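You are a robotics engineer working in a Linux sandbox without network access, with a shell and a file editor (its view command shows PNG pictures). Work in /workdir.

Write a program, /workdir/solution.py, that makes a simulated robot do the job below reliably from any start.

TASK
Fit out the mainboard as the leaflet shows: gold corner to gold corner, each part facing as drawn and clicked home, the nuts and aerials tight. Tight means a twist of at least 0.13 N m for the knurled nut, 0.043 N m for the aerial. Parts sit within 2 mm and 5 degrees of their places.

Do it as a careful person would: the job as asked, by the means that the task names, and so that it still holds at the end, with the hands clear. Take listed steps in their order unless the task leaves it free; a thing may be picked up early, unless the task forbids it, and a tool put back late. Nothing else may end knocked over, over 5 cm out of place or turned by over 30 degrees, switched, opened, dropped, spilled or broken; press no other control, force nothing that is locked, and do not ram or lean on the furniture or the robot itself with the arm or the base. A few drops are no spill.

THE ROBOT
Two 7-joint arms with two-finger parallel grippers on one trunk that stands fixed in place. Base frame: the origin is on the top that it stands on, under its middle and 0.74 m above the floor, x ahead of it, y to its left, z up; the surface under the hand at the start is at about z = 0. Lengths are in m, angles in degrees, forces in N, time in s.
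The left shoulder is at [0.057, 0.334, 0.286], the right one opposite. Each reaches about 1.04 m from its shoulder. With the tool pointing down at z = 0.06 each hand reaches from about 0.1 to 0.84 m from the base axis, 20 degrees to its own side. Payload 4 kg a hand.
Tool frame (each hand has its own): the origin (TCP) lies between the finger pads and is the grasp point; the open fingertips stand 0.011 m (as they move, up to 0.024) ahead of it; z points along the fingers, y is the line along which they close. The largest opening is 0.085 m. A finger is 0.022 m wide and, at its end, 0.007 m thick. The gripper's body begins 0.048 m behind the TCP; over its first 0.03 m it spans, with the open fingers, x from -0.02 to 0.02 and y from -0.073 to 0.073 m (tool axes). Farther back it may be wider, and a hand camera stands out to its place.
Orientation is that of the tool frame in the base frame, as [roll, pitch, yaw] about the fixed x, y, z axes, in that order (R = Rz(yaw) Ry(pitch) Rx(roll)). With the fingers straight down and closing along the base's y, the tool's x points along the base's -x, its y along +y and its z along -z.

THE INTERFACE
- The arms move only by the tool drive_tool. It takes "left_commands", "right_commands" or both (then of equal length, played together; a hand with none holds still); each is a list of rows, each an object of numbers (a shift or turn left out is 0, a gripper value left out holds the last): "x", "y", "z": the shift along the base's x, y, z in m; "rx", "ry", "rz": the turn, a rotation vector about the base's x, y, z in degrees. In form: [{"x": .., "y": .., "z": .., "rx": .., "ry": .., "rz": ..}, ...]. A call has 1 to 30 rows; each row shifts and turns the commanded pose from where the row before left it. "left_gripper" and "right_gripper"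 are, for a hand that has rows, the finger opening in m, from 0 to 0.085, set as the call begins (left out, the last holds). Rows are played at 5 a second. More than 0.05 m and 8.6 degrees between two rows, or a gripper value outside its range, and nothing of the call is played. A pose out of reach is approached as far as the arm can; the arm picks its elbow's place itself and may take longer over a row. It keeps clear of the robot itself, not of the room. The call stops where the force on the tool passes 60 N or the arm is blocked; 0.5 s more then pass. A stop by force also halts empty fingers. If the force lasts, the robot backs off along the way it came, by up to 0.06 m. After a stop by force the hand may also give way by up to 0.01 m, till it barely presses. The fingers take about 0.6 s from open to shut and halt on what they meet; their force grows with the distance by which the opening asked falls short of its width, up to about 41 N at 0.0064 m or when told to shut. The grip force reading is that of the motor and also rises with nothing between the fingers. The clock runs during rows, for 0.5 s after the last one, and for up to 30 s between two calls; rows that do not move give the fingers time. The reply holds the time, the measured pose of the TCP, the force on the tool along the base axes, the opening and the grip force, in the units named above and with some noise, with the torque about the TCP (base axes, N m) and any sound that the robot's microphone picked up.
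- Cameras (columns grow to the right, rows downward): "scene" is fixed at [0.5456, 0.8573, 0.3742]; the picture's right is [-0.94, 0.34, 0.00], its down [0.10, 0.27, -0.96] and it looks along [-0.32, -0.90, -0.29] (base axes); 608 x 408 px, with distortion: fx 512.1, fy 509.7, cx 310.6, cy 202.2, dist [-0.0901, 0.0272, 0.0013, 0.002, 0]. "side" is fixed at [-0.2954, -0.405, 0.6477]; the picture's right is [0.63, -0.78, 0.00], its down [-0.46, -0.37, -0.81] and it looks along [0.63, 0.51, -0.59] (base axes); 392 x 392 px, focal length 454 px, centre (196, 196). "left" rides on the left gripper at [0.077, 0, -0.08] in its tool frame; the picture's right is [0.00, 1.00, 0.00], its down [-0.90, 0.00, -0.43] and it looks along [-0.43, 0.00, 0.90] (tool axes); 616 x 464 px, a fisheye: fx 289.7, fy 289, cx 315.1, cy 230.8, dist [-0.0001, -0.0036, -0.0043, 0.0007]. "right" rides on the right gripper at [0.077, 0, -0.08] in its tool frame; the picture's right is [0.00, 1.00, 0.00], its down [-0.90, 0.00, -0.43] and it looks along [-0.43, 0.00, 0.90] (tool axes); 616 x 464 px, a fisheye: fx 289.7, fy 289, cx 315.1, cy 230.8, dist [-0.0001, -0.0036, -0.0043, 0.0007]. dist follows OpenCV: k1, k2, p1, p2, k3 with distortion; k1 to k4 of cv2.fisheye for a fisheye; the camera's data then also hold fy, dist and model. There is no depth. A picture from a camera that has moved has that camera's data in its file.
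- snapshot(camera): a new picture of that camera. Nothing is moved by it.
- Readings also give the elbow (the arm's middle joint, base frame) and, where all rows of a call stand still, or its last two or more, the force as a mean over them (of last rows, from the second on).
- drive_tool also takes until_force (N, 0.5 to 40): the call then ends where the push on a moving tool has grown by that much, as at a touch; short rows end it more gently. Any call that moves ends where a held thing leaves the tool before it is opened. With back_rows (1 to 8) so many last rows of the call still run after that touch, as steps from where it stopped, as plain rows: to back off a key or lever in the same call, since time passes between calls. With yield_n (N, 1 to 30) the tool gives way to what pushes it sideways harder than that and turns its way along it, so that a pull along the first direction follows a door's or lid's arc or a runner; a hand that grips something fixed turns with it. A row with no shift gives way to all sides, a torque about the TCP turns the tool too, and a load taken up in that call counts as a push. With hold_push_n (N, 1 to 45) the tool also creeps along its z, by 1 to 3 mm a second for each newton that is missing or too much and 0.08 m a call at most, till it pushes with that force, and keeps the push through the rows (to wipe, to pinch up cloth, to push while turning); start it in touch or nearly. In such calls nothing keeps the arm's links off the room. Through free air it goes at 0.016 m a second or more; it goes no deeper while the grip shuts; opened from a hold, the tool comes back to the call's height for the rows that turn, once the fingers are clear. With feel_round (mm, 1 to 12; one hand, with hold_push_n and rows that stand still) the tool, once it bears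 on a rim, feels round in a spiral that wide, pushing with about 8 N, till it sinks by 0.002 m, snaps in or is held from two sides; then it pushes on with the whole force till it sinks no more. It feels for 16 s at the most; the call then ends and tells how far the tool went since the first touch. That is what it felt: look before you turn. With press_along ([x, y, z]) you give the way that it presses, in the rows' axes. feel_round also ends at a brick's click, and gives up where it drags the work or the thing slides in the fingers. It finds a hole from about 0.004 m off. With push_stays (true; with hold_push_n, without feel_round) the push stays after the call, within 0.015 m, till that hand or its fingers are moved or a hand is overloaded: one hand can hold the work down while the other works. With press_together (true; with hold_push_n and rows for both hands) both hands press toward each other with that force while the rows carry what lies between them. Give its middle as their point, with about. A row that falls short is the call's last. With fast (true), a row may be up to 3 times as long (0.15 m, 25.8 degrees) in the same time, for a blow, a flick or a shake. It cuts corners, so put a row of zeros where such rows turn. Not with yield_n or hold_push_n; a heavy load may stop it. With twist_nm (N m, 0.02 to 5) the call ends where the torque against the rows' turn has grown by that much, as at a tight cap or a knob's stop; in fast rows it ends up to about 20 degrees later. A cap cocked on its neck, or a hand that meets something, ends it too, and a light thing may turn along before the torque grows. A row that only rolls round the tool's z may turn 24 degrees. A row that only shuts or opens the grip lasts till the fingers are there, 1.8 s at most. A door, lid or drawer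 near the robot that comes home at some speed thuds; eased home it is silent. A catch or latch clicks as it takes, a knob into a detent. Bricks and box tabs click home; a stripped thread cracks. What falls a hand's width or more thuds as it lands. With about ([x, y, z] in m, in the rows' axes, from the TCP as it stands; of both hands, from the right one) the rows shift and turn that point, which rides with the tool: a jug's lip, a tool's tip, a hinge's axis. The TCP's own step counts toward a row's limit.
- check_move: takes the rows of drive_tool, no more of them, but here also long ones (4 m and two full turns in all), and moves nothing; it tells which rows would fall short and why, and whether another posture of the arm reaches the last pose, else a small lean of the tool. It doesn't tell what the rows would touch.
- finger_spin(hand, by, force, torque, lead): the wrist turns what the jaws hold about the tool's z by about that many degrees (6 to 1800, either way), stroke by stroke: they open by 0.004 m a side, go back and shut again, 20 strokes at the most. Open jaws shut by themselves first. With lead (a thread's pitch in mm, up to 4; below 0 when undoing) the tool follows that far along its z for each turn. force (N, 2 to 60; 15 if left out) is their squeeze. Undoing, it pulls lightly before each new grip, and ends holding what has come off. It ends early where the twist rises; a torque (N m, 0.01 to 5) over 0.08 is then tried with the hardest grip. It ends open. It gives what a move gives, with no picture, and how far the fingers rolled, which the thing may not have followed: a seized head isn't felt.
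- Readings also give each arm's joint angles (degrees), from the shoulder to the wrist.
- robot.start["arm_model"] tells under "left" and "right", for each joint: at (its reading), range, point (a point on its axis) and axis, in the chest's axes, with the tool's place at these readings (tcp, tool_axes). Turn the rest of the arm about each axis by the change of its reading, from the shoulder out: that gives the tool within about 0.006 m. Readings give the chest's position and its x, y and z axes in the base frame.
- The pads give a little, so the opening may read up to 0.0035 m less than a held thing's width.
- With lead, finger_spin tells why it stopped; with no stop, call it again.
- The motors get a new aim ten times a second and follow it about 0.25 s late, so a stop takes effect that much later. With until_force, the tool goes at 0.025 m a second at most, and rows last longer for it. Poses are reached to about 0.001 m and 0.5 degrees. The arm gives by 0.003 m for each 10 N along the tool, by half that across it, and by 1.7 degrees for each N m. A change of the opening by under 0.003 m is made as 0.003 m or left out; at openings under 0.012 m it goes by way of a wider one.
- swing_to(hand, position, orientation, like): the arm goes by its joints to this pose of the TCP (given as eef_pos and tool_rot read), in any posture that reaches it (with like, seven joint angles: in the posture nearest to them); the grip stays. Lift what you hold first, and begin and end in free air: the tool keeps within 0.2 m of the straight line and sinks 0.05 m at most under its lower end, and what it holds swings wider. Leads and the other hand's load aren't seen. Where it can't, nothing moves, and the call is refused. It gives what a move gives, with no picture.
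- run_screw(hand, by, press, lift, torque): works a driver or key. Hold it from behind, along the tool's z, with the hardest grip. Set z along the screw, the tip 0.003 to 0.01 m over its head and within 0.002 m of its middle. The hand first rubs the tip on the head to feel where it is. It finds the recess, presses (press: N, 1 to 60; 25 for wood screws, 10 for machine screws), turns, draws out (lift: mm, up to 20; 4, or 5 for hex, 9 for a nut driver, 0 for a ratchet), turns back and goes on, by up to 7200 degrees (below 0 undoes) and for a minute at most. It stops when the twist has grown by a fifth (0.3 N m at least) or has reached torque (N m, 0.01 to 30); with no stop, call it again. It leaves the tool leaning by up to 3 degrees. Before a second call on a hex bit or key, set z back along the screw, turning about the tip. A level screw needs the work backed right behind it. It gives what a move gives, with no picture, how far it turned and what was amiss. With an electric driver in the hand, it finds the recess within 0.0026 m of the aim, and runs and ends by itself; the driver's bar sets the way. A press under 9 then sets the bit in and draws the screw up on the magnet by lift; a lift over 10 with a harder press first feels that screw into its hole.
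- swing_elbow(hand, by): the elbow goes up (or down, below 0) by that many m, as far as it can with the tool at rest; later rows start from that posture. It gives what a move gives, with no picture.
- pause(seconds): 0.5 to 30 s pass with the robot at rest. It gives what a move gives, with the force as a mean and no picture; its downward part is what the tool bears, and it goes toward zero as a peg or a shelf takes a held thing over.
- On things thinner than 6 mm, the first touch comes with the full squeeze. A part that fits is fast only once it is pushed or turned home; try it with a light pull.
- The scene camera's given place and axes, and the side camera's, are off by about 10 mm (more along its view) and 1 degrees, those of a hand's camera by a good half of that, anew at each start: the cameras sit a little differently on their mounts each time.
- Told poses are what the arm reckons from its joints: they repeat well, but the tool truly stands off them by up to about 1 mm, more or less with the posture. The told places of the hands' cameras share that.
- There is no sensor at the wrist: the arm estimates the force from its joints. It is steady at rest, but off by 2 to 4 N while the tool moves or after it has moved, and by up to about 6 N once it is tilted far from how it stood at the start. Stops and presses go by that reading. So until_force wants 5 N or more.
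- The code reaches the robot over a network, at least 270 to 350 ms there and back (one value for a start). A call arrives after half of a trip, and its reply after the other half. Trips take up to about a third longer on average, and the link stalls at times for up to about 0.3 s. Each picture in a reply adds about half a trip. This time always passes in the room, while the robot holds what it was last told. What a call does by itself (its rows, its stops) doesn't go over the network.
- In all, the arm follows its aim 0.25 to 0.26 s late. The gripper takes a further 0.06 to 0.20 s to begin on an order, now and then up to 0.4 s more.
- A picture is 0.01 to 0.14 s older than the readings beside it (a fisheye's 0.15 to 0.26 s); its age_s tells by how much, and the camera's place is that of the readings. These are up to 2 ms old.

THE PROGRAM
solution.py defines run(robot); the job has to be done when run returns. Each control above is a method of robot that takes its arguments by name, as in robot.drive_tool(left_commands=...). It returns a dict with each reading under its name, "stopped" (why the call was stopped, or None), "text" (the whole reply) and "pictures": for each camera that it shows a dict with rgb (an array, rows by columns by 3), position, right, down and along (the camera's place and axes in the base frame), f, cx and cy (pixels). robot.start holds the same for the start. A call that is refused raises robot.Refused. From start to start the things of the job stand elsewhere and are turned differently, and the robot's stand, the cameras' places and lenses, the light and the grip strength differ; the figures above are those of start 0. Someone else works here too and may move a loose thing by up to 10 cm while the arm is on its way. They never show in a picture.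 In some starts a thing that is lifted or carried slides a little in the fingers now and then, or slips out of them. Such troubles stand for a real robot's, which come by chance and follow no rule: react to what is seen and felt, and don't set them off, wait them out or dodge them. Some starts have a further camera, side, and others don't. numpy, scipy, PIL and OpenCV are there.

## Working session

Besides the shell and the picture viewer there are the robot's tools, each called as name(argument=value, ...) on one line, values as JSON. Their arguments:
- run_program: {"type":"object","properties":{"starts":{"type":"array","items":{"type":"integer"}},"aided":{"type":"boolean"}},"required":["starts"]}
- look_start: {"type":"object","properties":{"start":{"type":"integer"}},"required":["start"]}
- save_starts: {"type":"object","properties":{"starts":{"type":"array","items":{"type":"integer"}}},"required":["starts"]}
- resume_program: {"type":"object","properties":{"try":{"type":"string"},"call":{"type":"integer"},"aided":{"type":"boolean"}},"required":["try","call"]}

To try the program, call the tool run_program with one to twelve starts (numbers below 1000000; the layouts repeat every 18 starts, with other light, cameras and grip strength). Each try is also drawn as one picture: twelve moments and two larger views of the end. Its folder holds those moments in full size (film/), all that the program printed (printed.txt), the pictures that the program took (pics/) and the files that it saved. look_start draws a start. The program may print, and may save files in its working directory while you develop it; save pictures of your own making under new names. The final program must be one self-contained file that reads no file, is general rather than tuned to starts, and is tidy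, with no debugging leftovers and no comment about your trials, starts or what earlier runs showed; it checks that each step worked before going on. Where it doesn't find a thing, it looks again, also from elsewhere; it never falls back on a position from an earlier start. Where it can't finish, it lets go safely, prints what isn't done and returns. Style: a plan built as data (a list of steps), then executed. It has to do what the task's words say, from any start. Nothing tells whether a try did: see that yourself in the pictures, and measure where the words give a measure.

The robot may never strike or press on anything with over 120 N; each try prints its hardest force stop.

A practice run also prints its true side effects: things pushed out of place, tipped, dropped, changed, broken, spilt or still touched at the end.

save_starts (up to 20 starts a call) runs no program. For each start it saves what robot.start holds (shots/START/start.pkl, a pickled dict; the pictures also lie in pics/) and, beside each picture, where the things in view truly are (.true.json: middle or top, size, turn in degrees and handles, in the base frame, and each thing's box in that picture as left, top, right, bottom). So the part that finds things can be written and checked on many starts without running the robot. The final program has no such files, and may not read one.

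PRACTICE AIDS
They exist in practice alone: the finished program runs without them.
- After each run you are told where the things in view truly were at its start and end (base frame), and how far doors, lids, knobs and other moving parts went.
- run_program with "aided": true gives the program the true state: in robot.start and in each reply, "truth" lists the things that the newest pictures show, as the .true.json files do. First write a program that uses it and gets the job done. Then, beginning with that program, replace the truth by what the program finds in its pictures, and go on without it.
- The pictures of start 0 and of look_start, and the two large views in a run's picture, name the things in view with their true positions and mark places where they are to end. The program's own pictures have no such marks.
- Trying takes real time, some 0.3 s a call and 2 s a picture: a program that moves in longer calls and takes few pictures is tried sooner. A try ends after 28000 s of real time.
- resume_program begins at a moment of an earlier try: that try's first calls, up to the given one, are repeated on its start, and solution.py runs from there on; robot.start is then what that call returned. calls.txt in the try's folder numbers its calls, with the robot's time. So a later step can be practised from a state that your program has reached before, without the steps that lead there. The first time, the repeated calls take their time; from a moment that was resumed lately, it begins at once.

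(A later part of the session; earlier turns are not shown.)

```bash
cd /workdir; cat src/55_find.py src/60_rig.py
```

```text
# ---------------------------------------------------------------- searching for a shape

CHANCE = np.random.default_rng(0)
SETTLED = (0, 0, 0.6, 1, 1, 0)
Sighting = namedtuple("Sighting", "rank fit rest")


class Scan:
    """A view made ready for a search: known bodies are left out; floors and what is stale count as bare table."""

    def __init__(self, view, shapes, known=(), floors=()):
        self.eye, self.camera, self.pixels, self.index = view.eye, view.camera, view.pixels, view.index
        self.open = view.clear & ~(view.showing(known) if floors else view.covered_by(known))
        self.clear = view.clear & (cv2.dilate(np.uint8(self.open), np.ones((17, 17))) > 0) if floors else self.open
        colours = sorted({WOOD, *(solid.colour for shape in shapes for solid in shape.solids)})
        self.maps, self.layer = view.maps(colours), np.searchsorted(colours, range(len(COLOURS)))
        self.maps[:, view.stale] //= 4
        self.maps[self.layer[WOOD], view.stale | view.covered_by(floors)] = 255

    def match(self, colours, rows, columns):
        return self.maps[self.layer[colours], rows, columns] / np.float32(255)


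class Ground:
    """What a thing may lie on: the tops of the known bodies. The mounts bear it too, but it may stick in them."""
    CELL, CORNER, CELLS = 2 * MM, np.array([-0.3, -0.9]), (900, 650)

    def __init__(self, bodies, mounts=()):
        window = np.ones((5, 5), np.uint8)
        self.lowest, self.highest = cv2.erode(self.tops(bodies), window), cv2.dilate(self.tops([*bodies, *mounts]), window)

    def cells(self, points):
        return np.int32(np.clip(np.rint((points[..., :2] - self.CORNER) / self.CELL), 0, np.subtract(self.CELLS[::-1], 1)))

    def tops(self, bodies):
        heights = np.zeros(self.CELLS, np.float32)
        for block in sorted((apply(pose, block) for shape, pose in bodies for block in shape.blocks), key=lambda block: block[:, 2].max()):
            cv2.fillConvexPoly(heights, cv2.convexHull(self.cells(block)), float(block[:, 2].max()))
        return heights

    def under(self, points, table):
        columns, rows = np.moveaxis(self.cells(points), -1, 0)
        return table[rows, columns]

    @cached_property
    def room(self):
        """How far each cell is from anything that stands on the table."""
        return cv2.distanceTransform(np.uint8(self.highest < MM), cv2.DIST_L2, 5) * self.CELL

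    def odds(self, shape, poses):
        """How likely poses are, for neither floating nor being sunk in something."""
        points = shape.sparse[::1 + len(shape.sparse) // 200] @ poses[:, :3, :3].transpose(0, 2, 1) + poses[:, None, :3, 3]
        depth = (self.under(points, self.lowest) - points[..., 2]).max(1)
        gap = (points[..., 2] - self.under(points, self.highest)).min(1)
        return np.interp(np.maximum(depth, gap) / MM, (1.5, 8), (1, 0.5))


def view_weights(views, points, count):
    """For each point, weights for the few views that show it largest."""
    weights = np.array([view.clear[view.index(view.pixels(points))]
                        / np.linalg.norm(points - view.camera[:3, 3], axis=1) ** 2 for view in views])
    return np.where(weights >= np.sort(weights, 0)[-min(count, len(views))], weights, 0)


def best_views(views, point, count):
    return [view for view, weight in zip(views, view_weights(views, point[None], count)[:, 0]) if weight > 0]


def glance_at(scan, shape, poses, samples):
    local = (inv(scan.camera) @ poses).astype(np.float32)
    rotations, offsets = local[:, None, :3, :3], local[:, None, None, :3, 3]
    nearest = (np.float32(-(offsets @ rotations)[:, 0, 0] - shape.middle) @ np.float32(DIRECTIONS.T)).argmax(1)
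    points, colours = (table[nearest, :, :samples] for table in shape.sketches)
    rows, columns = scan.index(scan.eye.pixels(points @ rotations.transpose(0, 1, 3, 2) + offsets))
    seen, matches = scan.open[rows, columns], scan.match(colours, rows, columns)
    matches[:, 1] = (1 - matches[:, 1]) * (0.3 + 0.7 * scan.match(WOOD, rows[:, 1], columns[:, 1]))
    return ((seen * matches).sum(2) / (0.85 * seen.sum(2) + 0.15 * samples)).prod(1)


def glance(shape, poses, scans, count=4, samples=64):
    """A quick score for many poses at once: the skin shows its colours, and at the outline the wood begins."""
    weights = view_weights(scans, poses[:, :3, :3] @ shape.middle + poses[:, :3, 3], count)
    scores = np.zeros(len(poses))
    for scan, weight in zip(scans, weights):
        if weight.any():
            scores[weight > 0] += weight[weight > 0] * glance_at(scan, shape, poses[weight > 0], samples)
    return scores / (weights.sum(0) + 1)


def proposals(shape, rest, scans, centre, radius):
    """Likely poses for a shape that stands in a rest within a radius of a place."""
    step, middle = 1.3 * shape.halo, apply(rest, shape.middle)
    lever = np.linalg.norm(apply(rest, shape.corners)[:, :2] - middle[:2], axis=1).max()
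    spots = np.mgrid[-radius:radius:step, -radius:radius:step].reshape(2, -1).T
    spots = spots[np.linalg.norm(spots, axis=1) < radius] + centre[:2]
    spots = np.c_[spots, np.full(len(spots), middle[2])]
    weights, colours = view_weights(scans, spots, 4), np.setdiff1d(shape.skin.colours, SHINY)[:, None]
    matches = (weight * scan.match(colours, *scan.index(scan.pixels(spots))).max(0) for scan, weight in zip(scans, weights))
    spots = spots[sum(matches) > 0.35 * (weights.sum(0) + 1)]
    found = [np.zeros((0, 4, 4))]
    for yaw in np.linspace(0, 360, int(4.5 * lever / step), endpoint=False) if len(spots) else ():
        poses = np.tile(turn("z", yaw) @ shift(*-middle) @ rest, (len(spots), 1, 1))
        poses[:, :3, 3] += spots
        found.append(poses[np.argsort(-glance(shape, poses, scans, 2, 16))[:60]])
    return np.concatenate(found)


def distinct(shape, poses, rate, count):
    """The best poses with their quick scores, each well away from the better ones."""
    middles, scores, chosen = poses[:, :3, :3] @ shape.middle + poses[:, :3, 3], rate(shape, poses), []
    while len(chosen) < count and scores.max(initial=0) > 0:
        best = scores.argmax()
        chosen.append((scores[best], poses[best]))
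        scores[np.linalg.norm(middles - middles[best], axis=1) < min(0.025, shape.radius)] = 0
    return chosen


def polish(body, rate, slack):
    """Climb to the best quick score by ever smaller random steps; slack as for refine."""
    shape, pose = body
    for scale in (1.0, 0.7, 0.45, 0.3, 0.2):
        steps = CHANCE.normal(size=(120, 6)) * np.r_[np.multiply(slack[:3], MM), np.radians(slack[3:])] * scale
        steps[0] = 0
        moves, middle = np.tile(np.eye(4), (len(steps), 1, 1)), apply(pose, shape.middle)
        moves[:, :3, :3], moves[:, :3, 3] = Rotation.from_rotvec(steps[:, 3:]).as_matrix(), middle + steps[:, :3]
        poses = moves @ shift(*-middle) @ pose
        pose = poses[rate(shape, poses).argmax()]
    return pose


def look_alikes(body):
    """The poses in which a body's bounding box fills the same room, the same side up."""
    shape, pose = body
    up = np.abs(pose[2, :3]).argmax()
    first, second = np.delete(shape.size, up)
    return [pose @ shift(*shape.middle) @ turn("xyz"[up], angle) @ shift(*-shape.middle)
            for angle in range(0, 360, 90 if abs(first - second) < 0.3 * max(first, second) else 180)]


def search(rests, views, centre, radius, others=(), floors=(), ground=None):
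    """Sightings of a thing near a place, best first; it may lie on the floors, and the others may hide it."""
    compared, sightings = [view for view in views if view.stale.any()], []
    scans = [Scan(view, [rest.shape for rest in rests], others, floors) for view in compared or views]

    def rate(shape, poses):
        return glance(shape, poses, scans) * (ground.odds(shape, poses) if ground and len(poses) else 1)

    guesses = [(score, pose, rest) for rest in rests
               for score, pose in distinct(rest.shape, proposals(rest.shape, rest.pose, scans, centre, radius), rate, 8)]
    for _, pose, rest in sorted(guesses, key=lambda guess: -guess[0])[:16]:
        shape, (rise, tilt) = rest.shape, rest.play
        slack = np.array([shape.halo / MM, shape.halo / MM, rise, tilt, tilt, np.degrees(shape.halo / shape.radius)])
        chosen = best_views(views, apply(pose, shape.middle), 4)
        starts = [polish(Body(shape, alike), rate, slack) for alike in look_alikes(Body(shape, pose))]
        snap = partial(refine, views=chosen, slack=slack + SETTLED, others=[*others, *floors])
        fit = max((snap(Body(shape, start)) for start in starts), key=lambda fit: fit.score)
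        if tilt > 5:
            fit = max(fit, snap(Body(shape, fit.pose), reaches=(10, 7, 5, 3)), key=lambda fit: fit.score)
        sightings.append(Sighting(np.sqrt(fit.score * rate(shape, fit.pose[None])[0]), fit, rest))
    return sorted(sightings, key=lambda sighting: -sighting.rank)


def calibrate(eye, views, board):
    """Find how a camera sits on its hand from views of the board; gives the board's fit in them."""
    marks = BOARD.edges.points[::40]
    for slack, reaches in (((12, 12, 12, 2, 2, 2), (9, 6, 4, 3)), ((2, 2, 2, 0.5, 0.5, 0.5), (3, 2))):
        sightings = []
        for view in views:
            seen = view.clear[view.index(view.pixels(apply(board, marks)))]
            if seen.mean() > 0.7:
                start = board
                if slack[0] > 5:
                    start = polish(Body(BOARD, board), partial(glance, scans=[Scan(view, [BOARD])]), (8, 8, 5, 0, 0, 2))
                fit = refine(Body(BOARD, start), [view], slack, reaches=reaches)
                sightings.append((fit.score, view, marks[seen], view.pixels(apply(fit.pose, marks[seen]))))
        sightings = [sighting for sighting in sightings if sighting[0] > 0.75 * max(each[0] for each in sightings)]
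        if len(sightings) < 3:
            raise Trouble("too few good views of the board")
        flat = shift(*board[:2, 3]) @ turn("z", yaw_of(board))

        def misses(x):
            mount, pose = NOMINAL_MOUNT @ twist_pose(x[:6]), flat @ twist_pose(x[6:])
            errors = [(eye.pixels(apply(inv(view.tool @ mount) @ pose, points)) - pixels).ravel()
                      for _, view, points, pixels in sightings]
            return np.concatenate([*errors, x[:6] / 0.005, x[8:11] / [0.0002, 0.0005, 0.0005]])

        solution = least_squares(misses, np.zeros(12), loss="soft_l1", x_scale=0.01).x
        eye.mount, board = NOMINAL_MOUNT @ twist_pose(solution[:6]), flat @ twist_pose(solution[6:])
    return refine(Body(BOARD, board), [sighting[1] for sighting in sightings], (1, 1, 1, 0.3, 0.3, 0.3), reaches=(2,))


# ---------------------------------------------------------------- moving the arms

SAFE_HEIGHT, SWING_HEIGHT = 0.21, 0.33
STILL = {"x": 0.0}
MISHAPS = ("left the tool", "was blocked", "passed its limit")
PARKED = {"left": shift(0.30, 0.56, 0.36) @ turn("z", 220) @ DOWN, "right": shift(0.30, -0.56, 0.36) @ turn("z", 140) @ DOWN}


def line(start, end, winding=0, step=0.045, angle=8.0):
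    """Poses that lead from start to end; winding adds whole turns (degrees) about the upright."""
    quaternion = Rotation.from_matrix(end[:3, :3] @ start[:3, :3].T).as_quat()
    spin = (np.degrees(2 * np.arctan2(quaternion[2], quaternion[3])) + 180) % 360 - 180 + winding
    lean = pose_twist(inv(start) @ turn("z", -spin) @ end) * [0, 0, 0, 1, 1, 1]
    way = end[:3, 3] - start[:3, 3]
    count = int(np.ceil(max(np.linalg.norm(way) / step, (abs(spin) + np.degrees(np.linalg.norm(lean))) / angle, 0.01)))
    return [pose_of(start[:3, 3] + part * way, (turn("z", part * spin) @ start @ twist_pose(part * lean))[:3, :3])
            for part in np.arange(1, count + 1) / count]


def rows_through(poses):
    steps = [np.r_[b[:3, 3] - a[:3, 3], np.degrees(pose_twist(b @ inv(a))[3:])] for a, b in zip(poses, poses[1:])]
    return [dict(zip(("x", "y", "z", "rx", "ry", "rz"), step.tolist())) for step in steps]


def at_least(pose, height):
    return raised(pose, max(0.0, height - pose[2, 3]))


def over_the_top(start, end, winding, **pace):
    up, over = at_least(start, SAFE_HEIGHT), at_least(end, SAFE_HEIGHT)
    return line(start, up, **pace) + line(up, over, winding, **pace) + line(over, end, **pace)


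class Rig:
    """The robot: its latest readings, its moves and the cameras on its hands."""

    def __init__(self, robot):
        self.robot = robot
        self.reading = robot.start
        self.chains = {hand: Chain(robot.start, hand) for hand in HANDS}
        self.eyes = {hand: Eye(hand, robot.start["pictures"][hand]) for hand in HANDS}
        self.busy = None

    def pose(self, hand):
        return tool_pose(self.reading, hand)

    def width(self, hand):
        return self.reading[hand + "_gripper_width"]

    def joints(self, hand):
        return np.radians(self.reading[hand + "_joint angles"])

    def call(self, control, **arguments):
        try:
            self.reading = getattr(self.robot, control)(**arguments)
        except self.robot.Refused as refusal:
            raise Trouble(f"{control} was refused: {refusal}") from refusal
        if any(words in (self.reading["stopped"] or "") for words in MISHAPS):
            raise Trouble(self.reading["stopped"].partition(";")[0])
        return self.reading

    def drive(self, hand, rows, **options):
        for first in range(0, len(rows), 30):
            if self.call("drive_tool", **{hand + "_commands": rows[first:first + 30]}, **options)["stopped"]:
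                break
        return self.reading

    def grip(self, hand, opening):
        return self.drive(hand, [STILL], **{hand + "_gripper": float(np.clip(opening, 0, 0.085))})

    def move(self, hand, target, step=0.03, **options):
        start = self.pose(hand)
        return self.drive(hand, rows_through([start, *line(start, target, step=step)]) + [STILL], **options)

    def settle(self, hand, target):
        """Take out what the joints' friction leaves of a move."""
        for _ in range(4):
            self.expect(hand, target, 50, 15)
            distance, angle = apart(self.pose(hand), target)
            if distance < 0.4 * MM and angle < 0.4:
                break
            self.move(hand, target)

    def expect(self, hand, target, mm=5, degrees=3):
        distance, angle = apart(self.pose(hand), target)
        if distance > mm * MM or angle > degrees:
            raise Trouble(f"the {hand} hand is {distance / MM:.0f} mm and {angle:.0f} degrees from where it should be")

    def route(self, hand, start, joints, end):
        """Which way round to turn on the way to a pose, and the posture that this ends in."""
        chain, options = self.chains[hand], []
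        for winding in (0, 360, -360):
            poses = over_the_top(start, end, winding, step=0.2, angle=35)
            if len(poses) < 18:
                posture = chain.follow(joints, poses)
                options.append((min(chain.strain(posture[None])[0], 50) + 0.02 * len(poses), winding, posture))
        return min(options, key=lambda option: option[0])[1:]

    def can_visit(self, hand, stations):
        """Whether the arm can go to these poses one after the other without meeting the robot or a stop."""
        poses, joints = [self.pose(hand)], self.joints(hand)
        for station in stations:
            winding, joints = self.route(hand, poses[-1], joints, station)
            poses += over_the_top(poses[-1], station, winding, step=0.6, angle=80)
        return self.can_follow(hand, poses[1:])

    def can_follow(self, hand, poses):
        poses = [self.pose(hand), *poses[::-1][::1 + len(poses) // 30][::-1]]
        try:
            return "fall short" not in self.robot.check_move(**{hand + "_commands": rows_through(poses)})["text"]
        except self.robot.Refused:
            return False

    def swing_over(self, hand, target):
        """Take the hand over a pose by the arm's joints, into the posture that suits that pose best."""
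        posture = self.chains[hand].postures(target)[0][0]
        height = SWING_HEIGHT if np.abs(posture - self.joints(hand))[:6].max() > 0.7 else SAFE_HEIGHT
        if self.pose(hand)[2, 3] < height - 0.01:
            self.move(hand, at_least(self.pose(hand), height), step=0.045)
        over = at_least(target, height)
        self.call("swing_to", hand=hand, position=over[:3, 3].tolist(), like=np.degrees(posture).tolist(),
                  orientation=Rotation.from_matrix(over[:3, :3]).as_euler("xyz", degrees=True).tolist())

    def get_ready(self, hand, stations, opening=None):
        """Swing over the first of the poses, set the fingers, and tell whether the arm can visit them all from there."""
        try:
            self.swing_over(hand, stations[0])
            if opening is not None and abs(self.width(hand) - opening) > 2 * MM:
                self.grip(hand, opening)
        except Trouble:
            return False
        return self.can_visit(hand, stations)

    def follow(self, hand, poses):
        self.drive(hand, rows_through([self.pose(hand), *poses]))
        self.expect(hand, poses[-1])

    def travel(self, hand, target):
        """Up, across and down to a pose in free air."""
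        winding, _ = self.route(hand, self.pose(hand), self.joints(hand), target)
        self.follow(hand, over_the_top(self.pose(hand), target, winding))

    def park(self, hand):
        if apart(self.pose(hand), PARKED[hand])[0] > 0.01:
            self.swing_over(hand, PARKED[hand])

    def clear_way(self, hand):
        """Take the other arm out of this one's way."""
        self.park(OTHER[hand])
        self.busy = hand

    def look(self, hand):
        self.call("pause", seconds=0.5)
        picture = self.robot.snapshot(camera=hand)["pictures"][hand]
        return View(self.eyes[hand], picture, self.pose(hand)[:3, 3], self.width(hand))
```

```bash
cd /workdir; cat src/70_bench.py
```

```text
# ---------------------------------------------------------------- what is known of the work place

TRUNK = Body(Shape([rod((0, 0), 55, (0, 75), "black"), box((-115, 80), span(0, 60), (75, 100), "black"),
                    rod((-15, 0), 32, (100, 260), "black")], 8), np.eye(4))
TABLE_MIDDLE, TABLE_RADIUS = np.array([0.3, 0.05]), 0.55
OUTLOOKS = ((0.43, 0.36, 180), (0.26, 0.25, 155), (0.45, 0.08, 120), (0.24, 0.50, 190))
CELL, CORNER, CELLS = 0.008, np.array([-0.2, -0.8]), (130, 200)
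SPOTS = np.indices(CELLS).reshape(2, -1).T * CELL + CORNER
ROOM, HEADROOM, LOOSE_HEIGHT = 8 * MM, 20 * MM, 20 * MM
WORTH_A_LOOK, PLAUSIBLE, CONVINCING = 0.27, 0.36, 0.48
STILL_THERE = 0.33


@dataclass(eq=False)
class Part:
    """One part of the job: lying about (pose), fitted (seat, in the board's frame), in a hand, or lost near a point.

    It is doubtful while the face with its mark has not been seen."""
    kind: Kind
    pose: np.ndarray = None
    seat: np.ndarray = None
    holder: Body = None
    lost_near: np.ndarray = None
    was: Body = None
    doubtful: bool = False

    @property
    def body(self):
        return Body(self.kind.shape, self.pose)

    @property
    def racked(self):
        return bool(self.holder) and self.pose[2, 2] > 0.9 and apart(self.pose, self.holder.pose)[0] < 0.012

    def lose(self, point):
        self.was = self.was if self.pose is None else self.body
        self.pose, self.seat, self.lost_near = None, None, point


def cell_of(points):
    cells = np.clip(np.rint((points[..., :2] - CORNER) / CELL).astype(int), 0, np.subtract(CELLS, 1))
    return cells[..., 0], cells[..., 1]


def skimming(relief, poses, cloud):
    """The poses, each at the height at which a cloud of points in its frame just passes over a relief."""
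    points = cloud @ poses[:, :3, :3].transpose(0, 2, 1) + poses[:, None, :3, 3]
    poses = poses.copy()
    poses[:, 2, 3] += (relief[cell_of(points)] - points[..., 2]).max(1) + HEADROOM
    return poses


def footprint(bodies):
    """The cells of the table that the bodies stand over, with a margin."""
    cells = np.zeros(CELLS, np.uint8)
    for shape, pose in bodies:
        cells[cell_of(apply(pose, shape.cloud))] = 1
    return cv2.dilate(cells, np.ones((5, 5), np.uint8)) > 0


def clearance(hand, body):
    """How near a body comes to a gripper, if nearer than ROOM; below zero where they overlap."""
    points = apply(inv(hand.pose) @ body.pose, body.shape.cloud)
    near = (np.abs(points - hand.shape.middle) < hand.shape.size / 2 + ROOM).all(1)
    return hand.shape.depths(points[near]).min(initial=ROOM) if near.any() else ROOM


def tightness(gap):
    return np.inf if gap < -2 * MM else 1.5 * (1 - min(gap, ROOM) / ROOM) ** 2 + 3 * max(0.0, 1 - gap / MM)


def hides_mark(kind, sighting, views):
    """Whether a sighting out of its rack leaves in doubt which way round a part is."""
    if not kind.mark or sighting.rest.holder:
        return False
    pose = sighting.fit.pose
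    sights = unit([view.camera[:3, 3] - apply(pose, kind.shape.middle) for view in views])
    return (sights @ pose[:3, :3] @ kind.mark).max() < 0.25


class Bench:
    """The board, the parts and whatever else stands on the table, as the hands' cameras have shown them."""

    def __init__(self, rig, parts):
        self.rig, self.parts = rig, parts
        self.board, self.racks = None, []
        self.overview, self.recent = [], []
        self.heights = np.zeros(CELLS)

    def bodies(self, but=None):
        """The board, then the robot's trunk, the holders and the parts."""
        parts = [part for part in self.parts if part is not but]
        return [Body(BOARD, self.board), TRUNK, *(part.holder for part in parts if part.holder),
                *(Body(part.kind.shape, self.board @ part.seat) for part in parts if part.seat is not None),
                *(part.body for part in parts if part.pose is not None)]

    def around(self, part):
        """All bodies but the part's own."""
        return self.bodies(but=part) + [part.holder] * bool(part.holder)

    def chart(self):
        """Map how high unknown things may reach: up to where some picture shows the bare wood behind."""
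        levels = np.array([0.003, 0.012, 0.025, 0.04, 0.06, 0.09, 0.13, 0.18, 0.27])
        free = np.zeros((len(levels), len(SPOTS)), bool)
        for view in self.overview:
            bare = cv2.erode((view.clear & (view.maps([WOOD])[0] > 90)).astype(np.uint8), np.ones((3, 3), np.uint8)) > 0
            free |= [bare[view.index(view.pixels(np.c_[SPOTS, np.full(len(SPOTS), level)]))] for level in levels]
        free[-1] = True
        self.heights = np.where(footprint(self.bodies()), 0, (levels - levels[0])[free.argmax(0)].reshape(CELLS))

    def crowding(self, hand, bodies):
        """A cost for a gripper's nearness to the table, to the bodies and to what the map leaves in doubt."""
        points = apply(hand.pose, hand.shape.cloud[::7])
        cost = 12 * np.clip((self.heights[cell_of(points)] - points[:, 2]) / 0.01 + 0.3, 0, 1).mean()
        cost += tightness(2 * apply(hand.pose, hand.shape.corners)[:, 2].min())
        for body in (*bodies, *self.racks):
            if np.linalg.norm((middle_of(body) - hand.pose[:3, 3])[:2]) < body.shape.radius + 0.16 and cost < np.inf:
                cost += tightness(clearance(hand, body))
        return cost

    def relief(self, part, *hands):
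        """How high all but a part reaches over each cell: small loose things may lie anywhere, tall ones not at a hand."""
        heights = np.where(footprint(hands), LOOSE_HEIGHT, np.maximum(self.heights, LOOSE_HEIGHT))
        for shape, pose in self.around(part):
            points = apply(pose, shape.cloud)
            np.maximum.at(heights, cell_of(points), points[:, 2])
        return cv2.dilate(heights, np.ones((3, 3), np.uint8))

    def free_spots(self, radius):
        """Places with this much bare table around them, and how much room there is."""
        taken = footprint(self.bodies() + self.racks) | (self.heights > 0.01)
        room = cv2.distanceTransform((~taken).astype(np.uint8), cv2.DIST_L2, 5).ravel() * CELL
        coarse = (np.indices(CELLS).reshape(2, -1) % 4 == 0).all(0)
        return SPOTS[coarse & (room > radius)], room[coarse & (room > radius)]

    # ---- taking views

    def look_from(self, hand, poses):
        views = []
        for pose in poses:
            if self.rig.get_ready(hand, [pose], 0.085):
                self.rig.travel(hand, pose)
                views.append(self.rig.look(hand))
        return views

    def look_round(self, hand, height):
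        """Views of this hand's half of the table."""
        side = self.rig.chains[hand].side
        self.rig.clear_way(hand)
        return self.look_from(hand, [shift(x, side * y, height) @ turn("z", side * yaw) @ DOWN for x, y, yaw in OUTLOOKS])

    def circle_board(self, hand):
        """Views of the board from all sides, with the hand at different slants."""
        chain, middle, poses = self.rig.chains[hand], apply(self.board, BOARD.middle), []
        heading = np.degrees(np.arctan2(*(chain.points[1] - middle)[1::-1]))
        for yaw, pitch, roll in ((-80, 0, 0), (-25, -20, 0), (25, 0, 20), (80, 0, 0)):
            slant = turn("z", heading + yaw) @ DOWN @ turn("y", pitch) @ turn("x", roll * chain.side)
            poses.append(shift(*middle - apply(slant @ NOMINAL_MOUNT, 0.27 * unit([0, -0.2, 1]))) @ slant)
        return self.look_from(hand, poses)

    def look_again(self, part, earlier_views):
        """Take views anew, with all marked as stale that cannot be the part."""
        views = []
        for earlier in earlier_views:
            self.rig.clear_way(earlier.eye.hand)
            for view in self.look_from(earlier.eye.hand, [earlier.tool]):
                view.compare(earlier, [part.was] * bool(part.was))
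                trace("again", view.number, earlier.number)
                views.append(view)
        return views

    def look_at(self, point, count, rise=0.095, side=(0, 0, 0)):
        """Views of a point from different sides, that side first, with the hand that high over it or, where it must be, higher."""
        poses = np.array([shift(*point[:2], point[2] + rise + more) @ turn("z", yaw) @ DOWN @ shift(x=aside)
                          for yaw in range(0, 360, 30) for more in (0, 0.04, 0.09) for aside in (0.015, 0.06)])
        bodies = self.bodies()
        costs = np.array([4 * self.crowding(gripper(raised(pose, -0.015), 0.085), bodies) for pose in poses])
        costs += 15 * np.linalg.norm(poses[:, :3, 3] - point, axis=1) - 80 * (poses @ NOMINAL_MOUNT)[:, :3, 3] @ side
        costs, views = np.array([costs + self.rig.chains[hand].postures(poses)[1] for hand in HANDS]), []
        for _ in range(count + 8):
            idle = [[0.4 * (hand != self.rig.busy)] for hand in HANDS]
            arm, best = np.unravel_index((costs + idle).argmin(), costs.shape)
            if len(views) == count or costs[arm, best] == np.inf:
                break
            costs[arm, best] = np.inf
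            self.rig.clear_way(HANDS[arm])
            for view in self.look_from(HANDS[arm], [poses[best]]):
                views.append(view)
                costs += 3 * np.clip(0.3 + poses[:, :3, 0] @ view.tool[:3, 0], 0, None)
        if not views:
            raise Trouble("no hand can look there")
        return views

    # ---- the board

    def find_board(self, views, centre, radius):
        sightings = search([lying(BOARD, UPRIGHT, play=(5, 1))], views, centre, radius)
        if not sightings:
            raise Trouble("the board is not in sight")
        self.board = sightings[0].fit.pose

    def survey(self, height):
        """Look the table over with both hands, find the board and calibrate the cameras on it."""
        overview = []
        for hand in HANDS:
            views = self.look_round(hand, height)
            self.find_board(views, TABLE_MIDDLE, 0.45)
            views += self.circle_board(hand)
            fit = calibrate(self.rig.eyes[hand], views, self.board)
            if fit.score < 0.4:
                raise Trouble("the board is not in sight")
            self.board = fit.pose
            overview += views
        self.overview, self.recent = overview, []
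        self.chart()

    def follow_board(self, views, held=()):
        """Correct the board's pose by new views; False if it is no longer there."""
        fit = refine(Body(BOARD, self.board), views, (2, 2, 1, 0.15, 0.15, 0.6), [*self.bodies()[1:], *held], (6, 4, 2))
        trace("board", f"v{views[0].number} s{fit.score:.2f}", pose_twist(inv(self.board) @ fit.pose) * np.repeat([1000, 57.3], 3))
        if fit.score > STILL_THERE:
            self.board = fit.pose
        return fit.score > STILL_THERE

    def check_board(self):
        views = self.look_at(apply(self.board, BOARD.middle), 2, 0.2)
        if not self.follow_board(views):
            self.find_board(views, self.board[:3, 3], 0.15)
            self.follow_board(views)

    # ---- the parts

    def sightings(self, part, rests, views, centre, radius):
        board, *others = self.bodies(but=part)
        if part.lost_near is None:
            return search(rests, views, centre, radius, [board, *others])
        holders = [part.holder] * bool(part.holder)
        return search(rests, views, centre, radius, others + holders, [board], Ground([board, *others, *self.racks], holders))

    def pick_out(self, part, rests, views, centre, radius):
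        """Search views for a part, look at the likeliest sightings from close by, and take the best if it is good."""
        guesses, looks = self.sightings(part, rests, views, centre, radius), []
        doubt = 0.025 if part.lost_near is None else max(0.025, 0.7 * part.kind.shape.radius)
        points = [apply(guess.fit.pose, part.kind.shape.middle) for guess in guesses]
        odds = [guess.rank - 0.5 * max(0.0, np.linalg.norm(point - self.board[:3, 3]) - 0.33) for guess, point in zip(guesses, points)]
        for k in np.argsort(odds)[::-1]:
            best = max((sighting.rank for sighting, _ in looks), default=0)
            if best > CONVINCING or len(looks) == 4 or guesses[k].rank < max(WORTH_A_LOOK, 0.8 * best):
                break
            if all(np.linalg.norm(apply(sighting.fit.pose, part.kind.shape.middle) - points[k]) > 0.02 for sighting, _ in looks):
                close = self.look_at(points[k], 2) + [view for view in best_views(views, points[k], 4) if view.stale.any()]
                sightings = self.sightings(part, rests, close, points[k], doubt)
                trace("find", part.kind, guesses[k], sightings, close)
                looks += [(sighting, close) for sighting in sightings[:1]]
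        looks = [look for look in looks if look[0].rank > PLAUSIBLE]
        if not looks:
            return False
        sighting, close = max(looks, key=lambda look: look[0].rank)
        if hides_mark(part.kind, sighting, close) and sighting.fit.pose[2, :3] @ part.kind.mark > -0.3:
            point = apply(sighting.fit.pose, part.kind.shape.middle)
            close = self.look_at(point, 1, side=sighting.fit.pose[:3, :3] @ part.kind.mark) + close
            sighting = (self.sightings(part, rests, close, point, 0.025) or [sighting])[0]
        self.adopt(part, sighting, close)
        return True

    def adopt(self, part, sighting, views):
        shape, pose = part.kind.shape, sighting.fit.pose
        if sighting.rest.holder:
            part.holder = Body(sighting.rest.holder, part.kind.levelled(pose))
            if part.kind.rack and all(rack.shape is not part.kind.rack for rack in self.racks):
                self.racks.append(Body(part.kind.rack, part.holder.pose))
        settled, tilted = (refine(Body(shape, pose), views, slack, self.around(part), reaches=(4, 3, 2))
                           for slack in ((1, 1, 0.5, 0.5, 0.5, 1), (2, 2, 3, 6, 6, 3)))
        is_tilted = tilted.score > 1.03 * settled.score and apart(tilted.pose, settled.pose)[1] > 6
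        part.pose, part.lost_near = part.kind.levelled((tilted if is_tilted else settled).pose), None
        part.doubtful = hides_mark(part.kind, sighting, views)
        self.heights[footprint([part.body, *[part.holder] * bool(part.holder)])] = 0
        self.recent = views + self.recent[:6]

    def find(self, part):
        """Find a part in the overview, first next to the kind that it is stored beside."""
        kind = part.kind
        beside = [other.holder for other in self.parts if other.kind.name == kind.beside and other.holder]
        places = [(middle_of(holder), 0.16) for holder in beside[:1]] + [(TABLE_MIDDLE, TABLE_RADIUS)]
        return any(self.pick_out(part, kind.rests, self.overview + self.recent, *place) for place in places)

    def find_again(self, part):
        """Find a lost part, however it lies now: by what has changed where it was lost, then anywhere, then from new sides."""
        kind, point = part.kind, part.lost_near
        anyhow = kind.tumbled(0, (2, 3)) + [rest for floor in (0.008, 0.019, 0.032, 0.06) for rest in kind.tumbled(floor, (6, 14))]
        if point is not None:
            point = np.r_[point[:2], 0.02]
            nearest = best_views(self.overview, point, 4)
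            views = self.look_again(part, nearest)
            if self.pick_out(part, anyhow, views, point, 0.15):
                return True
            views += self.look_again(part, [view for view in self.overview if view not in nearest])
            if self.pick_out(part, anyhow, views, TABLE_MIDDLE, TABLE_RADIUS):
                return True
            if self.pick_out(part, anyhow, self.look_at(point, 3, 0.19), point, 0.15):
                return True
        self.recent = [view for hand in HANDS for view in self.look_round(hand, CHANCE.uniform(0.21, 0.3))]
        return self.pick_out(part, kind.rests + kind.tumbled(0, (2, 3)), self.recent, TABLE_MIDDLE, TABLE_RADIUS)

    def follow_part(self, part, view):
        """Correct a lying part's pose by one more view; False if it is no longer there."""
        fit = refine(part.body, [view], (2, 2, 0.6, 0.4, 0.4, 2), self.around(part), reaches=(6, 4, 2))
        trace("fit", "hover", part.kind, fit, view)
        if fit.score > STILL_THERE:
            part.pose = part.kind.levelled(fit.pose)
        return fit.score > STILL_THERE

    def shows_seated(self, part, views, score):
        """Whether the views show a part on its seat, with a fit that scores this well."""
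        body = Body(part.kind.shape, self.board @ part.seat)
        fit = refine(body, views, (0.7, 0.7, 3, 2, 2, 1), self.around(part), (5, 3))
        trace("fit", f"home {pose_twist(inv(body.pose) @ fit.pose) * np.repeat([1000, 57.3], 3)}", part.kind, fit, views[0])
        distance = np.linalg.norm(middle_of(Body(body.shape, fit.pose)) - middle_of(body)) / MM
        return fit.score > score and distance < np.clip(part.kind.rim / 2, 2.5, 3.5) and apart(body.pose, fit.pose)[1] < 5
```

```bash
cd /workdir; cat src/80_plan.py; cat tools/dev.py
```

```text
# ---------------------------------------------------------------- choosing hands and grips

Pick = namedtuple("Pick", "cost part way aim then")
Meeting = namedtuple("Meeting", "cost pose taker")
PACE = {"step": 0.015, "angle": 7.0}
HANDOVER_COST, SLIDE_COST, DETOUR_COST = 5.0, 5.0, 12.0
TO_TAKE, TO_LET_GO = (16 * MM, 10 * MM, 6 * MM), (10 * MM, 6 * MM)


class Way(namedtuple("Way", "cost hand place grip opening")):
    """A hand with a grip on a part at a place, and how wide it can open there."""

    @property
    def pose(self):
        return self.place @ self.grip.pose


def by_cost(options):
    return sorted((option for option in options if option.cost < np.inf), key=lambda option: option.cost)


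def site_grips(part):
    """Grips from above on a part as it lies, as deep as what it lies on may allow; each with the part's pose."""
    floor = apply(part.pose, part.kind.shape.corners)[:, 2].min()
    for site, place in itertools.product(part.kind.sites, part.kind.alike(part.pose)[:(len(part.kind.turns) + 1) // 2]):
        closing, down = np.eye(3)[site.axis], -place[2, :3]
        slant = abs(closing @ down)
        if slant > 0.87 or (site.axis == 2 and not np.allclose(place, part.pose)):
            continue
        height = (apply(place, site.point * MM)[2] - floor) / MM - 2.2 - (site.width / 2 + 7) * slant
        steepest = unit(down - closing * (closing @ down))
        for lean, sign in itertools.product(np.radians([0, -15, 15, -30, 30, -45, 45, -60, 60]), (1, -1)):
            approach = np.cos(lean) * steepest + np.sin(lean) * np.cross(closing, steepest)
            deepest = min(9.0, (height - 11 * abs(np.cross(closing, approach) @ down)) / (approach @ down))
            depths = [deepest] * bool(deepest > -3.5) + [1.5] * bool(deepest > 4) + [3.0] * bool(deepest < 1 and floor > 0.012)
            for depth in depths if approach[2] >= -0.6 else ():
                cost = 3 * abs(lean) + 2 * slant + min(0.0, depth) ** 2 / 2 + float(depth != deepest)
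                yield place, grip_at(site.point + depth * approach, sign * closing, approach, site.width, cost)


def lengthwise(part):
    """The longest of a part's axes that lie about level, with its length."""
    shape, pose = part.body
    axis = (shape.size * (1 - 2 * np.abs(pose[2, :3]))).argmax()
    return shape.size[axis] * unit(pose[:3, axis] * [1, 1, 0])


def pokes(part, spot, spins, cost):
    """The part's pose with grips that stand the shut fingers on a spot, turned from its length by each of the spins."""
    for spin in spins:
        grip = grip_at(spot / MM, turn("z", spin)[:3, :3] @ unit(lengthwise(part)), (0, 0, -1), 0)
        yield part.pose, Grip(inv(part.pose) @ grip.pose, 0.0, cost)


def presses(part):
    """Shut fingers on top of a part, at a few places along it."""
    points = apply(part.pose, part.kind.shape.cloud)
    for offset in (0, -0.25, 0.25):
        spot = middle_of(part.body) + offset * lengthwise(part)
        spot[2] = points[np.linalg.norm((points - spot)[:, :2], axis=1) < 10 * MM, 2].max(initial=0)
        yield from pokes(part, spot, range(0, 360, 45), 6 * abs(offset))


def shoves(part, heading):
    """Shut fingers just behind a part that is to go along a heading."""
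    points = apply(part.pose, part.kind.shape.cloud)
    rear = points[points @ heading < (points @ heading).min() + 6 * MM]
    middle, across = rear.mean(0), np.cross(heading, [0, 0, 1])
    for aside, rise in itertools.product((0, -6, 6), (-2, 1)):
        spot = middle + (aside * across - 18 * heading + [0, 0, rise]) * MM
        yield from pokes(part, np.maximum(spot, [-1, -1, 2.5 * MM]), range(0, 360, 90), abs(aside) / 10 + (rise > 0))


def meeting_turns(giver, taker, side):
    """Turns of a part that point two tool axes (in its frame) each away from its own arm, and neither upward."""
    across = -side * unit(giver - taker)
    other = unit(np.cross(across, np.eye(3)[np.abs(across).argmin()]))
    frame = pose_of(np.zeros(3), np.array([np.cross(across, other), across, other]))
    turns = np.array([turn("z", yaw) @ turn("y", roll) @ frame for yaw in (0, -25, 25) for roll in range(0, 360, 20)])
    return turns[np.maximum(turns[:, 2, :3] @ giver, turns[:, 2, :3] @ taker) < 0.1]


def low_path(relief, cloud, start, end, winding, bend, delay):
    """Poses at a gentle pace from start to end with the cloud just clear of the relief.

    The path bows sideways by bend, and turns only after delay; both are fractions of the way."""
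    way, step = (end - start)[:3, 3], PACE["step"] / np.hypot(1, 3 * bend)
    via = shift(*delay * way) @ start
    poses = np.array([start, *line(start, via, step=step), *line(via, end, winding, step, PACE["angle"])])
    order, done = np.arange(len(poses)), (poses - start)[:, :3, 3] @ way / (way @ way + 1e-9)
    poses[:, :3, 3] += np.outer(np.sin(np.pi * done), bend * np.cross(way, [0, 0, 1]))
    slopes = PACE["step"] * np.maximum(np.abs(order - order[:, None]) - 1, 0)
    poses[:, 2, 3] = (skimming(relief, poses, cloud)[:, 2, 3] - slopes).max(1)
    return [*line(start, poses[0], **PACE), *poses[1:], *line(poses[-1], end, **PACE)]


class Planner:
    """Rates the ways to take, pass and fit a part by the arms' ease and the room that the grippers have."""

    def __init__(self, bench):
        self.bench, self.chains = bench, bench.rig.chains
        self.failed = []

    def shun(self, way):
        """Make a way less welcome from now on, and others that put the fingers in the same places."""
        self.failed.append(way.pose)

    def failures_at(self, pose):
        alike = [other for other in self.failed
                 if np.linalg.norm((pose - other)[:3] @ [0, 0, 0.02, 1]) < 8 * MM and abs(pose[:3, 1] @ other[:3, 1]) > 0.9]
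        return sum(1.5 if apart(pose, other)[1] < 10 else 0.7 for other in alike)

    def ways(self, hand, options, bodies, spares):
        """The options (a part's pose and a grip) that a hand can carry out from above, best first."""
        options = [(place, grip) for place, grip in options if (place @ grip.pose)[2, 2] < -0.45]
        if not options:
            return []
        ways, strains = [], self.chains[hand].postures([place @ grip.pose for place, grip in options])[1]
        for (place, grip), strain in zip(options, strains):
            strain += self.failures_at(place @ grip.pose)
            for opening in {min(grip.width + spare, 0.085) for spare in spares if strain < np.inf}:
                crowding = self.bench.crowding(gripper(place @ grip.pose, opening), bodies)
                ways.append(Way(grip.cost + strain + crowding + 50 * (spares[0] + grip.width - opening), hand, place, grip, opening))
        best = {}
        for way in by_cost(ways):
            best.setdefault((way.grip, way.place.tobytes()), way)
        return list(best.values())

    def seatings(self, hand, part, seat, grips):
        places = part.kind.alike(self.bench.board @ seat)
        return self.ways(hand, itertools.product(places, grips), self.bench.around(part), TO_LET_GO)

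    def fitting_grips(self, hand, part, seat):
        """The grips with which a hand can fit a part, each with its best seating."""
        return {way.grip: way for way in reversed(self.seatings(hand, part, seat, part.kind.grips))}

    def open_spots(self, radius, near):
        """A few places apart from each other with bare table around them, where both hands get at a thing."""
        spots, room = self.bench.free_spots(radius)
        if not len(spots):
            raise Trouble("there is no room on the table")
        overhead = [shift(*spot, 0.04) @ turn("z", 180) @ DOWN for spot in spots]
        costs = sum(np.minimum(chain.postures(overhead)[1], 6) for chain in self.chains.values())
        costs += 3 * np.linalg.norm(spots - near[:2], axis=1) - 40 * np.minimum(room, 0.09)
        chosen = []
        for spot in spots[np.argsort(costs)]:
            if len(chosen) < 3 and all(np.linalg.norm(spot - other) > 0.08 for other in chosen):
                chosen.append(spot)
        return chosen

    def set_downs(self, hand, part, grip, near):
        """The ways to put a held part in an empty holder of its kind or else on the bare table."""
        shape, bodies = part.kind.shape, self.bench.around(part)
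        places = [place for other in self.bench.parts if other.kind is part.kind and other.holder and other.pose is None
                  for place in part.kind.alike(other.holder.pose)]
        ways = self.ways(hand, [(place, grip) for place in places], bodies, TO_LET_GO)
        if ways:
            return ways
        rest = min((pose for rest in part.kind.tumbled(0, (0, 0)) for pose in part.kind.alike(rest.pose)),
                   key=lambda pose: (pose @ grip.pose)[2, 2] + 10 * apply(pose, shape.middle)[2])
        rest = shift(*-apply(rest, shape.middle)[:2]) @ rest
        places = [shift(*spot) @ turn("z", yaw) @ rest for spot in self.open_spots(shape.radius + 0.02, near) for yaw in range(0, 360, 45)]
        return self.ways(hand, [(place, grip) for place in places], bodies, TO_LET_GO)

    def meetings(self, hand, part, grip, fitting, spots):
        """Where this hand can hold a part, low over a spot, for the other to take it with one of the fitting grips."""
        pairs = []
        for (taking, seating), spin in itertools.product(fitting.items(), part.kind.turns):
            giving = turn("z", spin) @ grip.pose
            if giving[:3, 2] @ taking.pose[:3, 2] < 0.4:
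                gap = min(clearance(gripper(taking.pose, min(taking.width + spare, 0.085)), gripper(giving, grip.width + spare))
                          for spare in (0, TO_LET_GO[0]))
                lenses = np.linalg.norm(((giving - taking.pose) @ NOMINAL_MOUNT)[:3, 3])
                pairs.append(Meeting(seating.cost + (tightness(gap) if gap > MM else np.inf) - 2 * lenses, giving, taking))
        meetings, relief = [], self.bench.relief(part)
        for cost, giving, taking in by_cost(pairs)[:4]:
            turns = meeting_turns(giving[:3, 2], taking.pose[:3, 2], self.chains[hand].side)
            if not len(turns):
                continue
            opening = min(taking.width + 12 * MM, 0.085)
            tools = [(arm, tool @ shift(z=-back)) for arm, tool in ((hand, giving), (OTHER[hand], taking.pose)) for back in (0, 0.12)]
            cloud = np.concatenate([part.kind.shape.sparse, *(apply(tool, gripper(tool, opening).shape.sparse) for _, tool in tools)])
            places = skimming(relief, np.concatenate([shift(*spot) @ turns for spot in spots]), cloud)
            strains = sum(self.chains[arm].postures(places @ tool)[1] + 3 * np.clip((places @ tool)[:, 2, 2] + 0.4, 0, None)
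                          for arm, tool in tools) / 2
            meetings += [Meeting(cost + strain + 15 * place[2, 3] + 3 * self.failures_at(place @ taking.pose), place @ giving,
                                 Way(cost, OTHER[hand], place, taking, opening)) for place, strain in zip(places, strains) if strain < np.inf]
        return by_cost(meetings)

    def low_paths(self, part, grip, start, end, winding):
        """Paths on which a hand carries a part with little room to fall, the lowest first."""
        hand = gripper(start, grip.width)
        relief = self.bench.relief(part, hand)
        cloud = np.r_[hand.shape.sparse, apply(inv(grip.pose), part.kind.shape.sparse)]
        paths = [low_path(relief, cloud, start, end, winding, bend, delay)
                 for bend in (0, 0.15, -0.15, 0.3, -0.3, 0.5, -0.5) for delay in (0, 0.3)]
        return sorted(paths, key=lambda path: sum(pose[2, 3] ** 2 for pose in path))

    def sweep(self, part, ground, heading):
        """The steps by which a part can be slid along a heading past the things around it, and the room it gains by each."""
        steps = np.outer(np.arange(0, 0.125, 0.005), heading)
        swept = apply(part.pose, part.kind.shape.sparse) + steps[:, None]
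        depth = (np.maximum(ground.under(swept, ground.lowest), self.bench.heights[cell_of(swept)]) - swept[..., 2]).max(1)
        room = np.minimum(ground.under(swept, ground.room), 0.025)
        gains = room.mean(1) + room.min(1) - room[0].mean() - room[0].min() - 0.1 * np.linalg.norm(steps, axis=1)
        free = np.maximum.accumulate(depth) <= np.clip(depth[0], 0, 3 * MM) + 3 * MM
        return steps[free], gains[free]

    def cost_at(self, part, place, seat):
        """What taking a part will cost once it lies at another place."""
        pose, part.pose = part.pose, place
        try:
            return min((pick.cost for pick in self.grasps(part, seat)), default=2 * DETOUR_COST)
        finally:
            part.pose = pose

    def stroke(self, part, starts, place):
        """The first of the ways to start whose hand can go along with the part to a place, and where it ends."""
        between, bodies = line(part.pose, place, step=0.02), self.bench.around(part)
        for start in starts[:6]:
            ways = self.ways(start.hand, [(pose, start.grip) for pose in between], bodies, (0,))
            if len(ways) == len(between):
                return start._replace(cost=max(start.cost, ways[-1].cost)), start._replace(place=place)
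        return None

    def starts(self, part, options):
        options, bodies = list(options), self.bench.around(part)
        return by_cost(way for hand in HANDS for way in self.ways(hand, options, bodies, (0,)))

    def drags(self, part, seat, ground):
        """A way to draw a part under the fingertips to where it has most room, or else anywhere."""
        sweeps = [self.sweep(part, ground, turn("z", heading)[:3, 0]) for heading in range(0, 360, 10)]
        freer = sorted(((gains.max(), *steps[gains.argmax()]) for steps, gains in sweeps if gains.max(initial=0) > MM), reverse=True)
        steps = [option[1:] for option in freer[:8]] + [0.03 * turn("z", heading)[:3, 0] for heading in CHANCE.uniform(0, 360, 6)]
        starts = self.starts(part, presses(part))
        for start, end in filter(None, (self.stroke(part, starts, shift(*step) @ part.pose) for step in steps)):
            flat = part.kind.levelled(end.place, 60)
            later = self.cost_at(part, raised(flat, -apply(flat, part.kind.shape.corners)[:, 2].min()), seat)
            return [Pick(start.cost + SLIDE_COST + later, part, start, "drag", end)]
        return []

    def pushes(self, part, seat, ground):
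        """The ways to push a part along its length, out of a channel that it lies in."""
        for heading in np.outer((1, -1), unit(lengthwise(part))):
            steps, _ = self.sweep(part, ground, heading)
            starts = self.starts(part, shoves(part, heading))
            for step in steps[::-1][:-4][::7]:
                for start, end in filter(None, [self.stroke(part, starts, shift(*step) @ part.pose)]):
                    yield Pick(start.cost + SLIDE_COST + self.cost_at(part, end.place, seat), part, start, "push", end)

    def picks(self, part, seat):
        """The ways to go about taking a part, best first; one that is hard to get at may be slid clear first."""
        picks = self.grasps(part, seat)
        if part.racked or (picks and picks[0].way.cost < SLIDE_COST):
            return picks
        ground = Ground(self.bench.around(part) + self.bench.racks)
        return by_cost([*picks, *self.drags(part, seat, ground), *self.pushes(part, seat, ground)])

    def grasps(self, part, seat):
        """The ways to pick a part up: to fit it with that grip, to pass it on, or first to move it to a better place."""
        fitting = {hand: self.fitting_grips(hand, part, seat) for hand in HANDS}
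        bodies, places = self.bench.bodies(), part.kind.alike(part.pose)
        takes = by_cost(way for hand in HANDS for way in self.ways(hand, itertools.product(places, part.kind.grips), bodies, TO_TAKE))
        picks = by_cost(Pick(way.cost + fitting[way.hand][way.grip].cost, part, way, "fit", fitting[way.hand][way.grip])
                        for way in takes if way.grip in fitting[way.hand])
        if picks and picks[0].cost < 2 * HANDOVER_COST:
            return picks
        aside = by_cost(way for hand in HANDS for way in self.ways(hand, site_grips(part), bodies, TO_TAKE))
        spots = self.open_spots(0.03, part.pose[:3, 3])[:2]
        passes = (Pick(way.cost + meeting.cost + HANDOVER_COST, part, way, "pass", None) for way in aside[:60]
                  for meeting in self.meetings(way.hand, part, way.grip, fitting[OTHER[way.hand]], spots)[:1])
        picks += itertools.islice(passes, 8)
        if min((pick.cost for pick in picks), default=np.inf) > DETOUR_COST:
            for way in by_cost(takes + aside)[:5]:
                for down in self.set_downs(way.hand, part, way.grip, part.pose[:3, 3])[:1]:
                    picks.append(Pick(way.cost + down.cost + DETOUR_COST, part, way, "move", down))
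        return by_cost(picks)


# ================= development harness
import pickle as _pk, time as _time
np.set_printoptions(precision=2, suppress=True, linewidth=190)
_LOG = open('log.txt', 'a')
_N = [0]
def log(*a):
    print(*a, file=_LOG, flush=True)
_look = Rig.look
def _dev_look(self, hand):
    self.call("pause", seconds=0.5)
    reply = self.robot.snapshot(camera=hand); picture = reply["pictures"][hand]
    view = View(self.eyes[hand], picture, self.pose(hand)[:3, 3], self.width(hand))
    view.number = _N[0]; _N[0] += 1; view.truth = reply.get("truth")
    _pk.dump(dict(pic=picture, hand=hand, truth=reply.get('truth'), mount=self.eyes[hand].mount, rd={k: v for k, v in self.reading.items() if k not in ('pictures', 'truth')}), open(f'v{view.number:03d}.pkl', 'wb'))
    log(f'  look {view.number} {hand}')
    return view
Rig.look = _dev_look
_call = Rig.call
def _dev_call(self, control, **a):
    r = _call(self, control, **a)
    hand = a.get('hand') or next((h for h in HANDS if h + '_commands' in a), None)
    if hand:
        t = [l[:170] for l in r["text"].split("\n") if not l.startswith(("left_", "right_", "chest", "clock", "truth")) and "joints allow" not in l]
        opts = {k: v for k, v in a.items() if 'commands' not in k and k not in ('hand', 'position', 'orientation', 'like')}
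        log(f"    {r['clock']:.0f} {control[:5]} {hand[0]} n{len(a.get(hand + '_commands', ()))} {opts or ''} p{(np.array(r[hand + '_eef_pos']) * 1000).round(1)} q{np.round(r[hand + '_joint angles']).astype(int)} Fz{r[hand + '_contact_force'][2]} w{r[hand + '_gripper_width'] * 1000:.1f}", '|'.join(t).replace("the force on the tool changed by as much as was asked; the commanded pose now lies on the row's line, as far along as the tool got", "UF"))
    return r
Rig.call = _dev_call
_KN={'processor':'processor','heat sink':'heat sink','knurled nut':'knurled nut','small fan':'fan','memory module':'memory module','power module':'power module','graphics card':'graphics card','boot stick':'boot stick','solid-state drive':'drive','aerial':'aerial'}
def _err(kind, pose, view):
    m = apply(pose, kind.shape.middle)
    ts = [t for t in getattr(view, 'truth', None) or () if _KN.get(t['name']) == kind.name]
    if not ts: return f'at {(m*1000).round(1)}'
    t = min(ts, key=lambda t: np.linalg.norm(m - t['centre']))
    return f"at {(m*1000).round(0)} err {((m - t['centre'])*1000).round(1)} yaw {(yaw_of(pose) - t['yaw'] + 180) % 360 - 180:.0f} tilt {np.degrees(np.arccos(np.clip(pose[2,2],-1,1))):.0f}/{t['tilt']}"
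def trace(what, *a):
    if what == 'find':
        kind, guess, sightings, views = a
        s = sightings[0] if sightings else None
        log(f"FIND {kind.name} v{[v.number for v in views]} guess {guess.rank:.2f}" if guess else f"FIND {kind.name} v{[v.number for v in views]}", f"close {s.rank:.2f} o{s.fit.outline:.2f} c{s.fit.colour:.2f} {_err(kind, s.fit.pose, views[-1])}" if s else 'none')
    elif what == 'fit':
        tag, kind, fit, view = a
        log(f"FIT {tag} {kind.name} v{view.number} s{fit.score:.2f} o{fit.outline:.2f} c{fit.colour:.2f} {_err(kind, fit.pose, view)}")
    else:
        log(what.upper(), *a)
_again = Bench.find_again
def _dev_again(self, part):
    seat = shift_mm(*[st for st in PLAN if st.kind == part.kind.name][0].seat)
    _pk.dump(dict(board=self.board, heights=self.heights, lost=self.parts.index(part), seat=seat, overview=[v.number for v in self.overview], first=_N[0],
                  parts=[(p.kind.name, p.pose, p.seat, p.holder and p.holder.pose, p.lost_near, p.was and p.was.pose) for p in self.parts]), open(f'lost{_N[0]:03d}.pkl', 'wb'))
    t = _time.process_time()
    found = _again(self, part)
    log("FOUND" if found else "NOTFOUND", part.kind.name, f"{_time.process_time() - t:.0f}s", _err(part.kind, part.pose, self.recent[0]) if found else "")
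    return found
Bench.find_again = _dev_again
```

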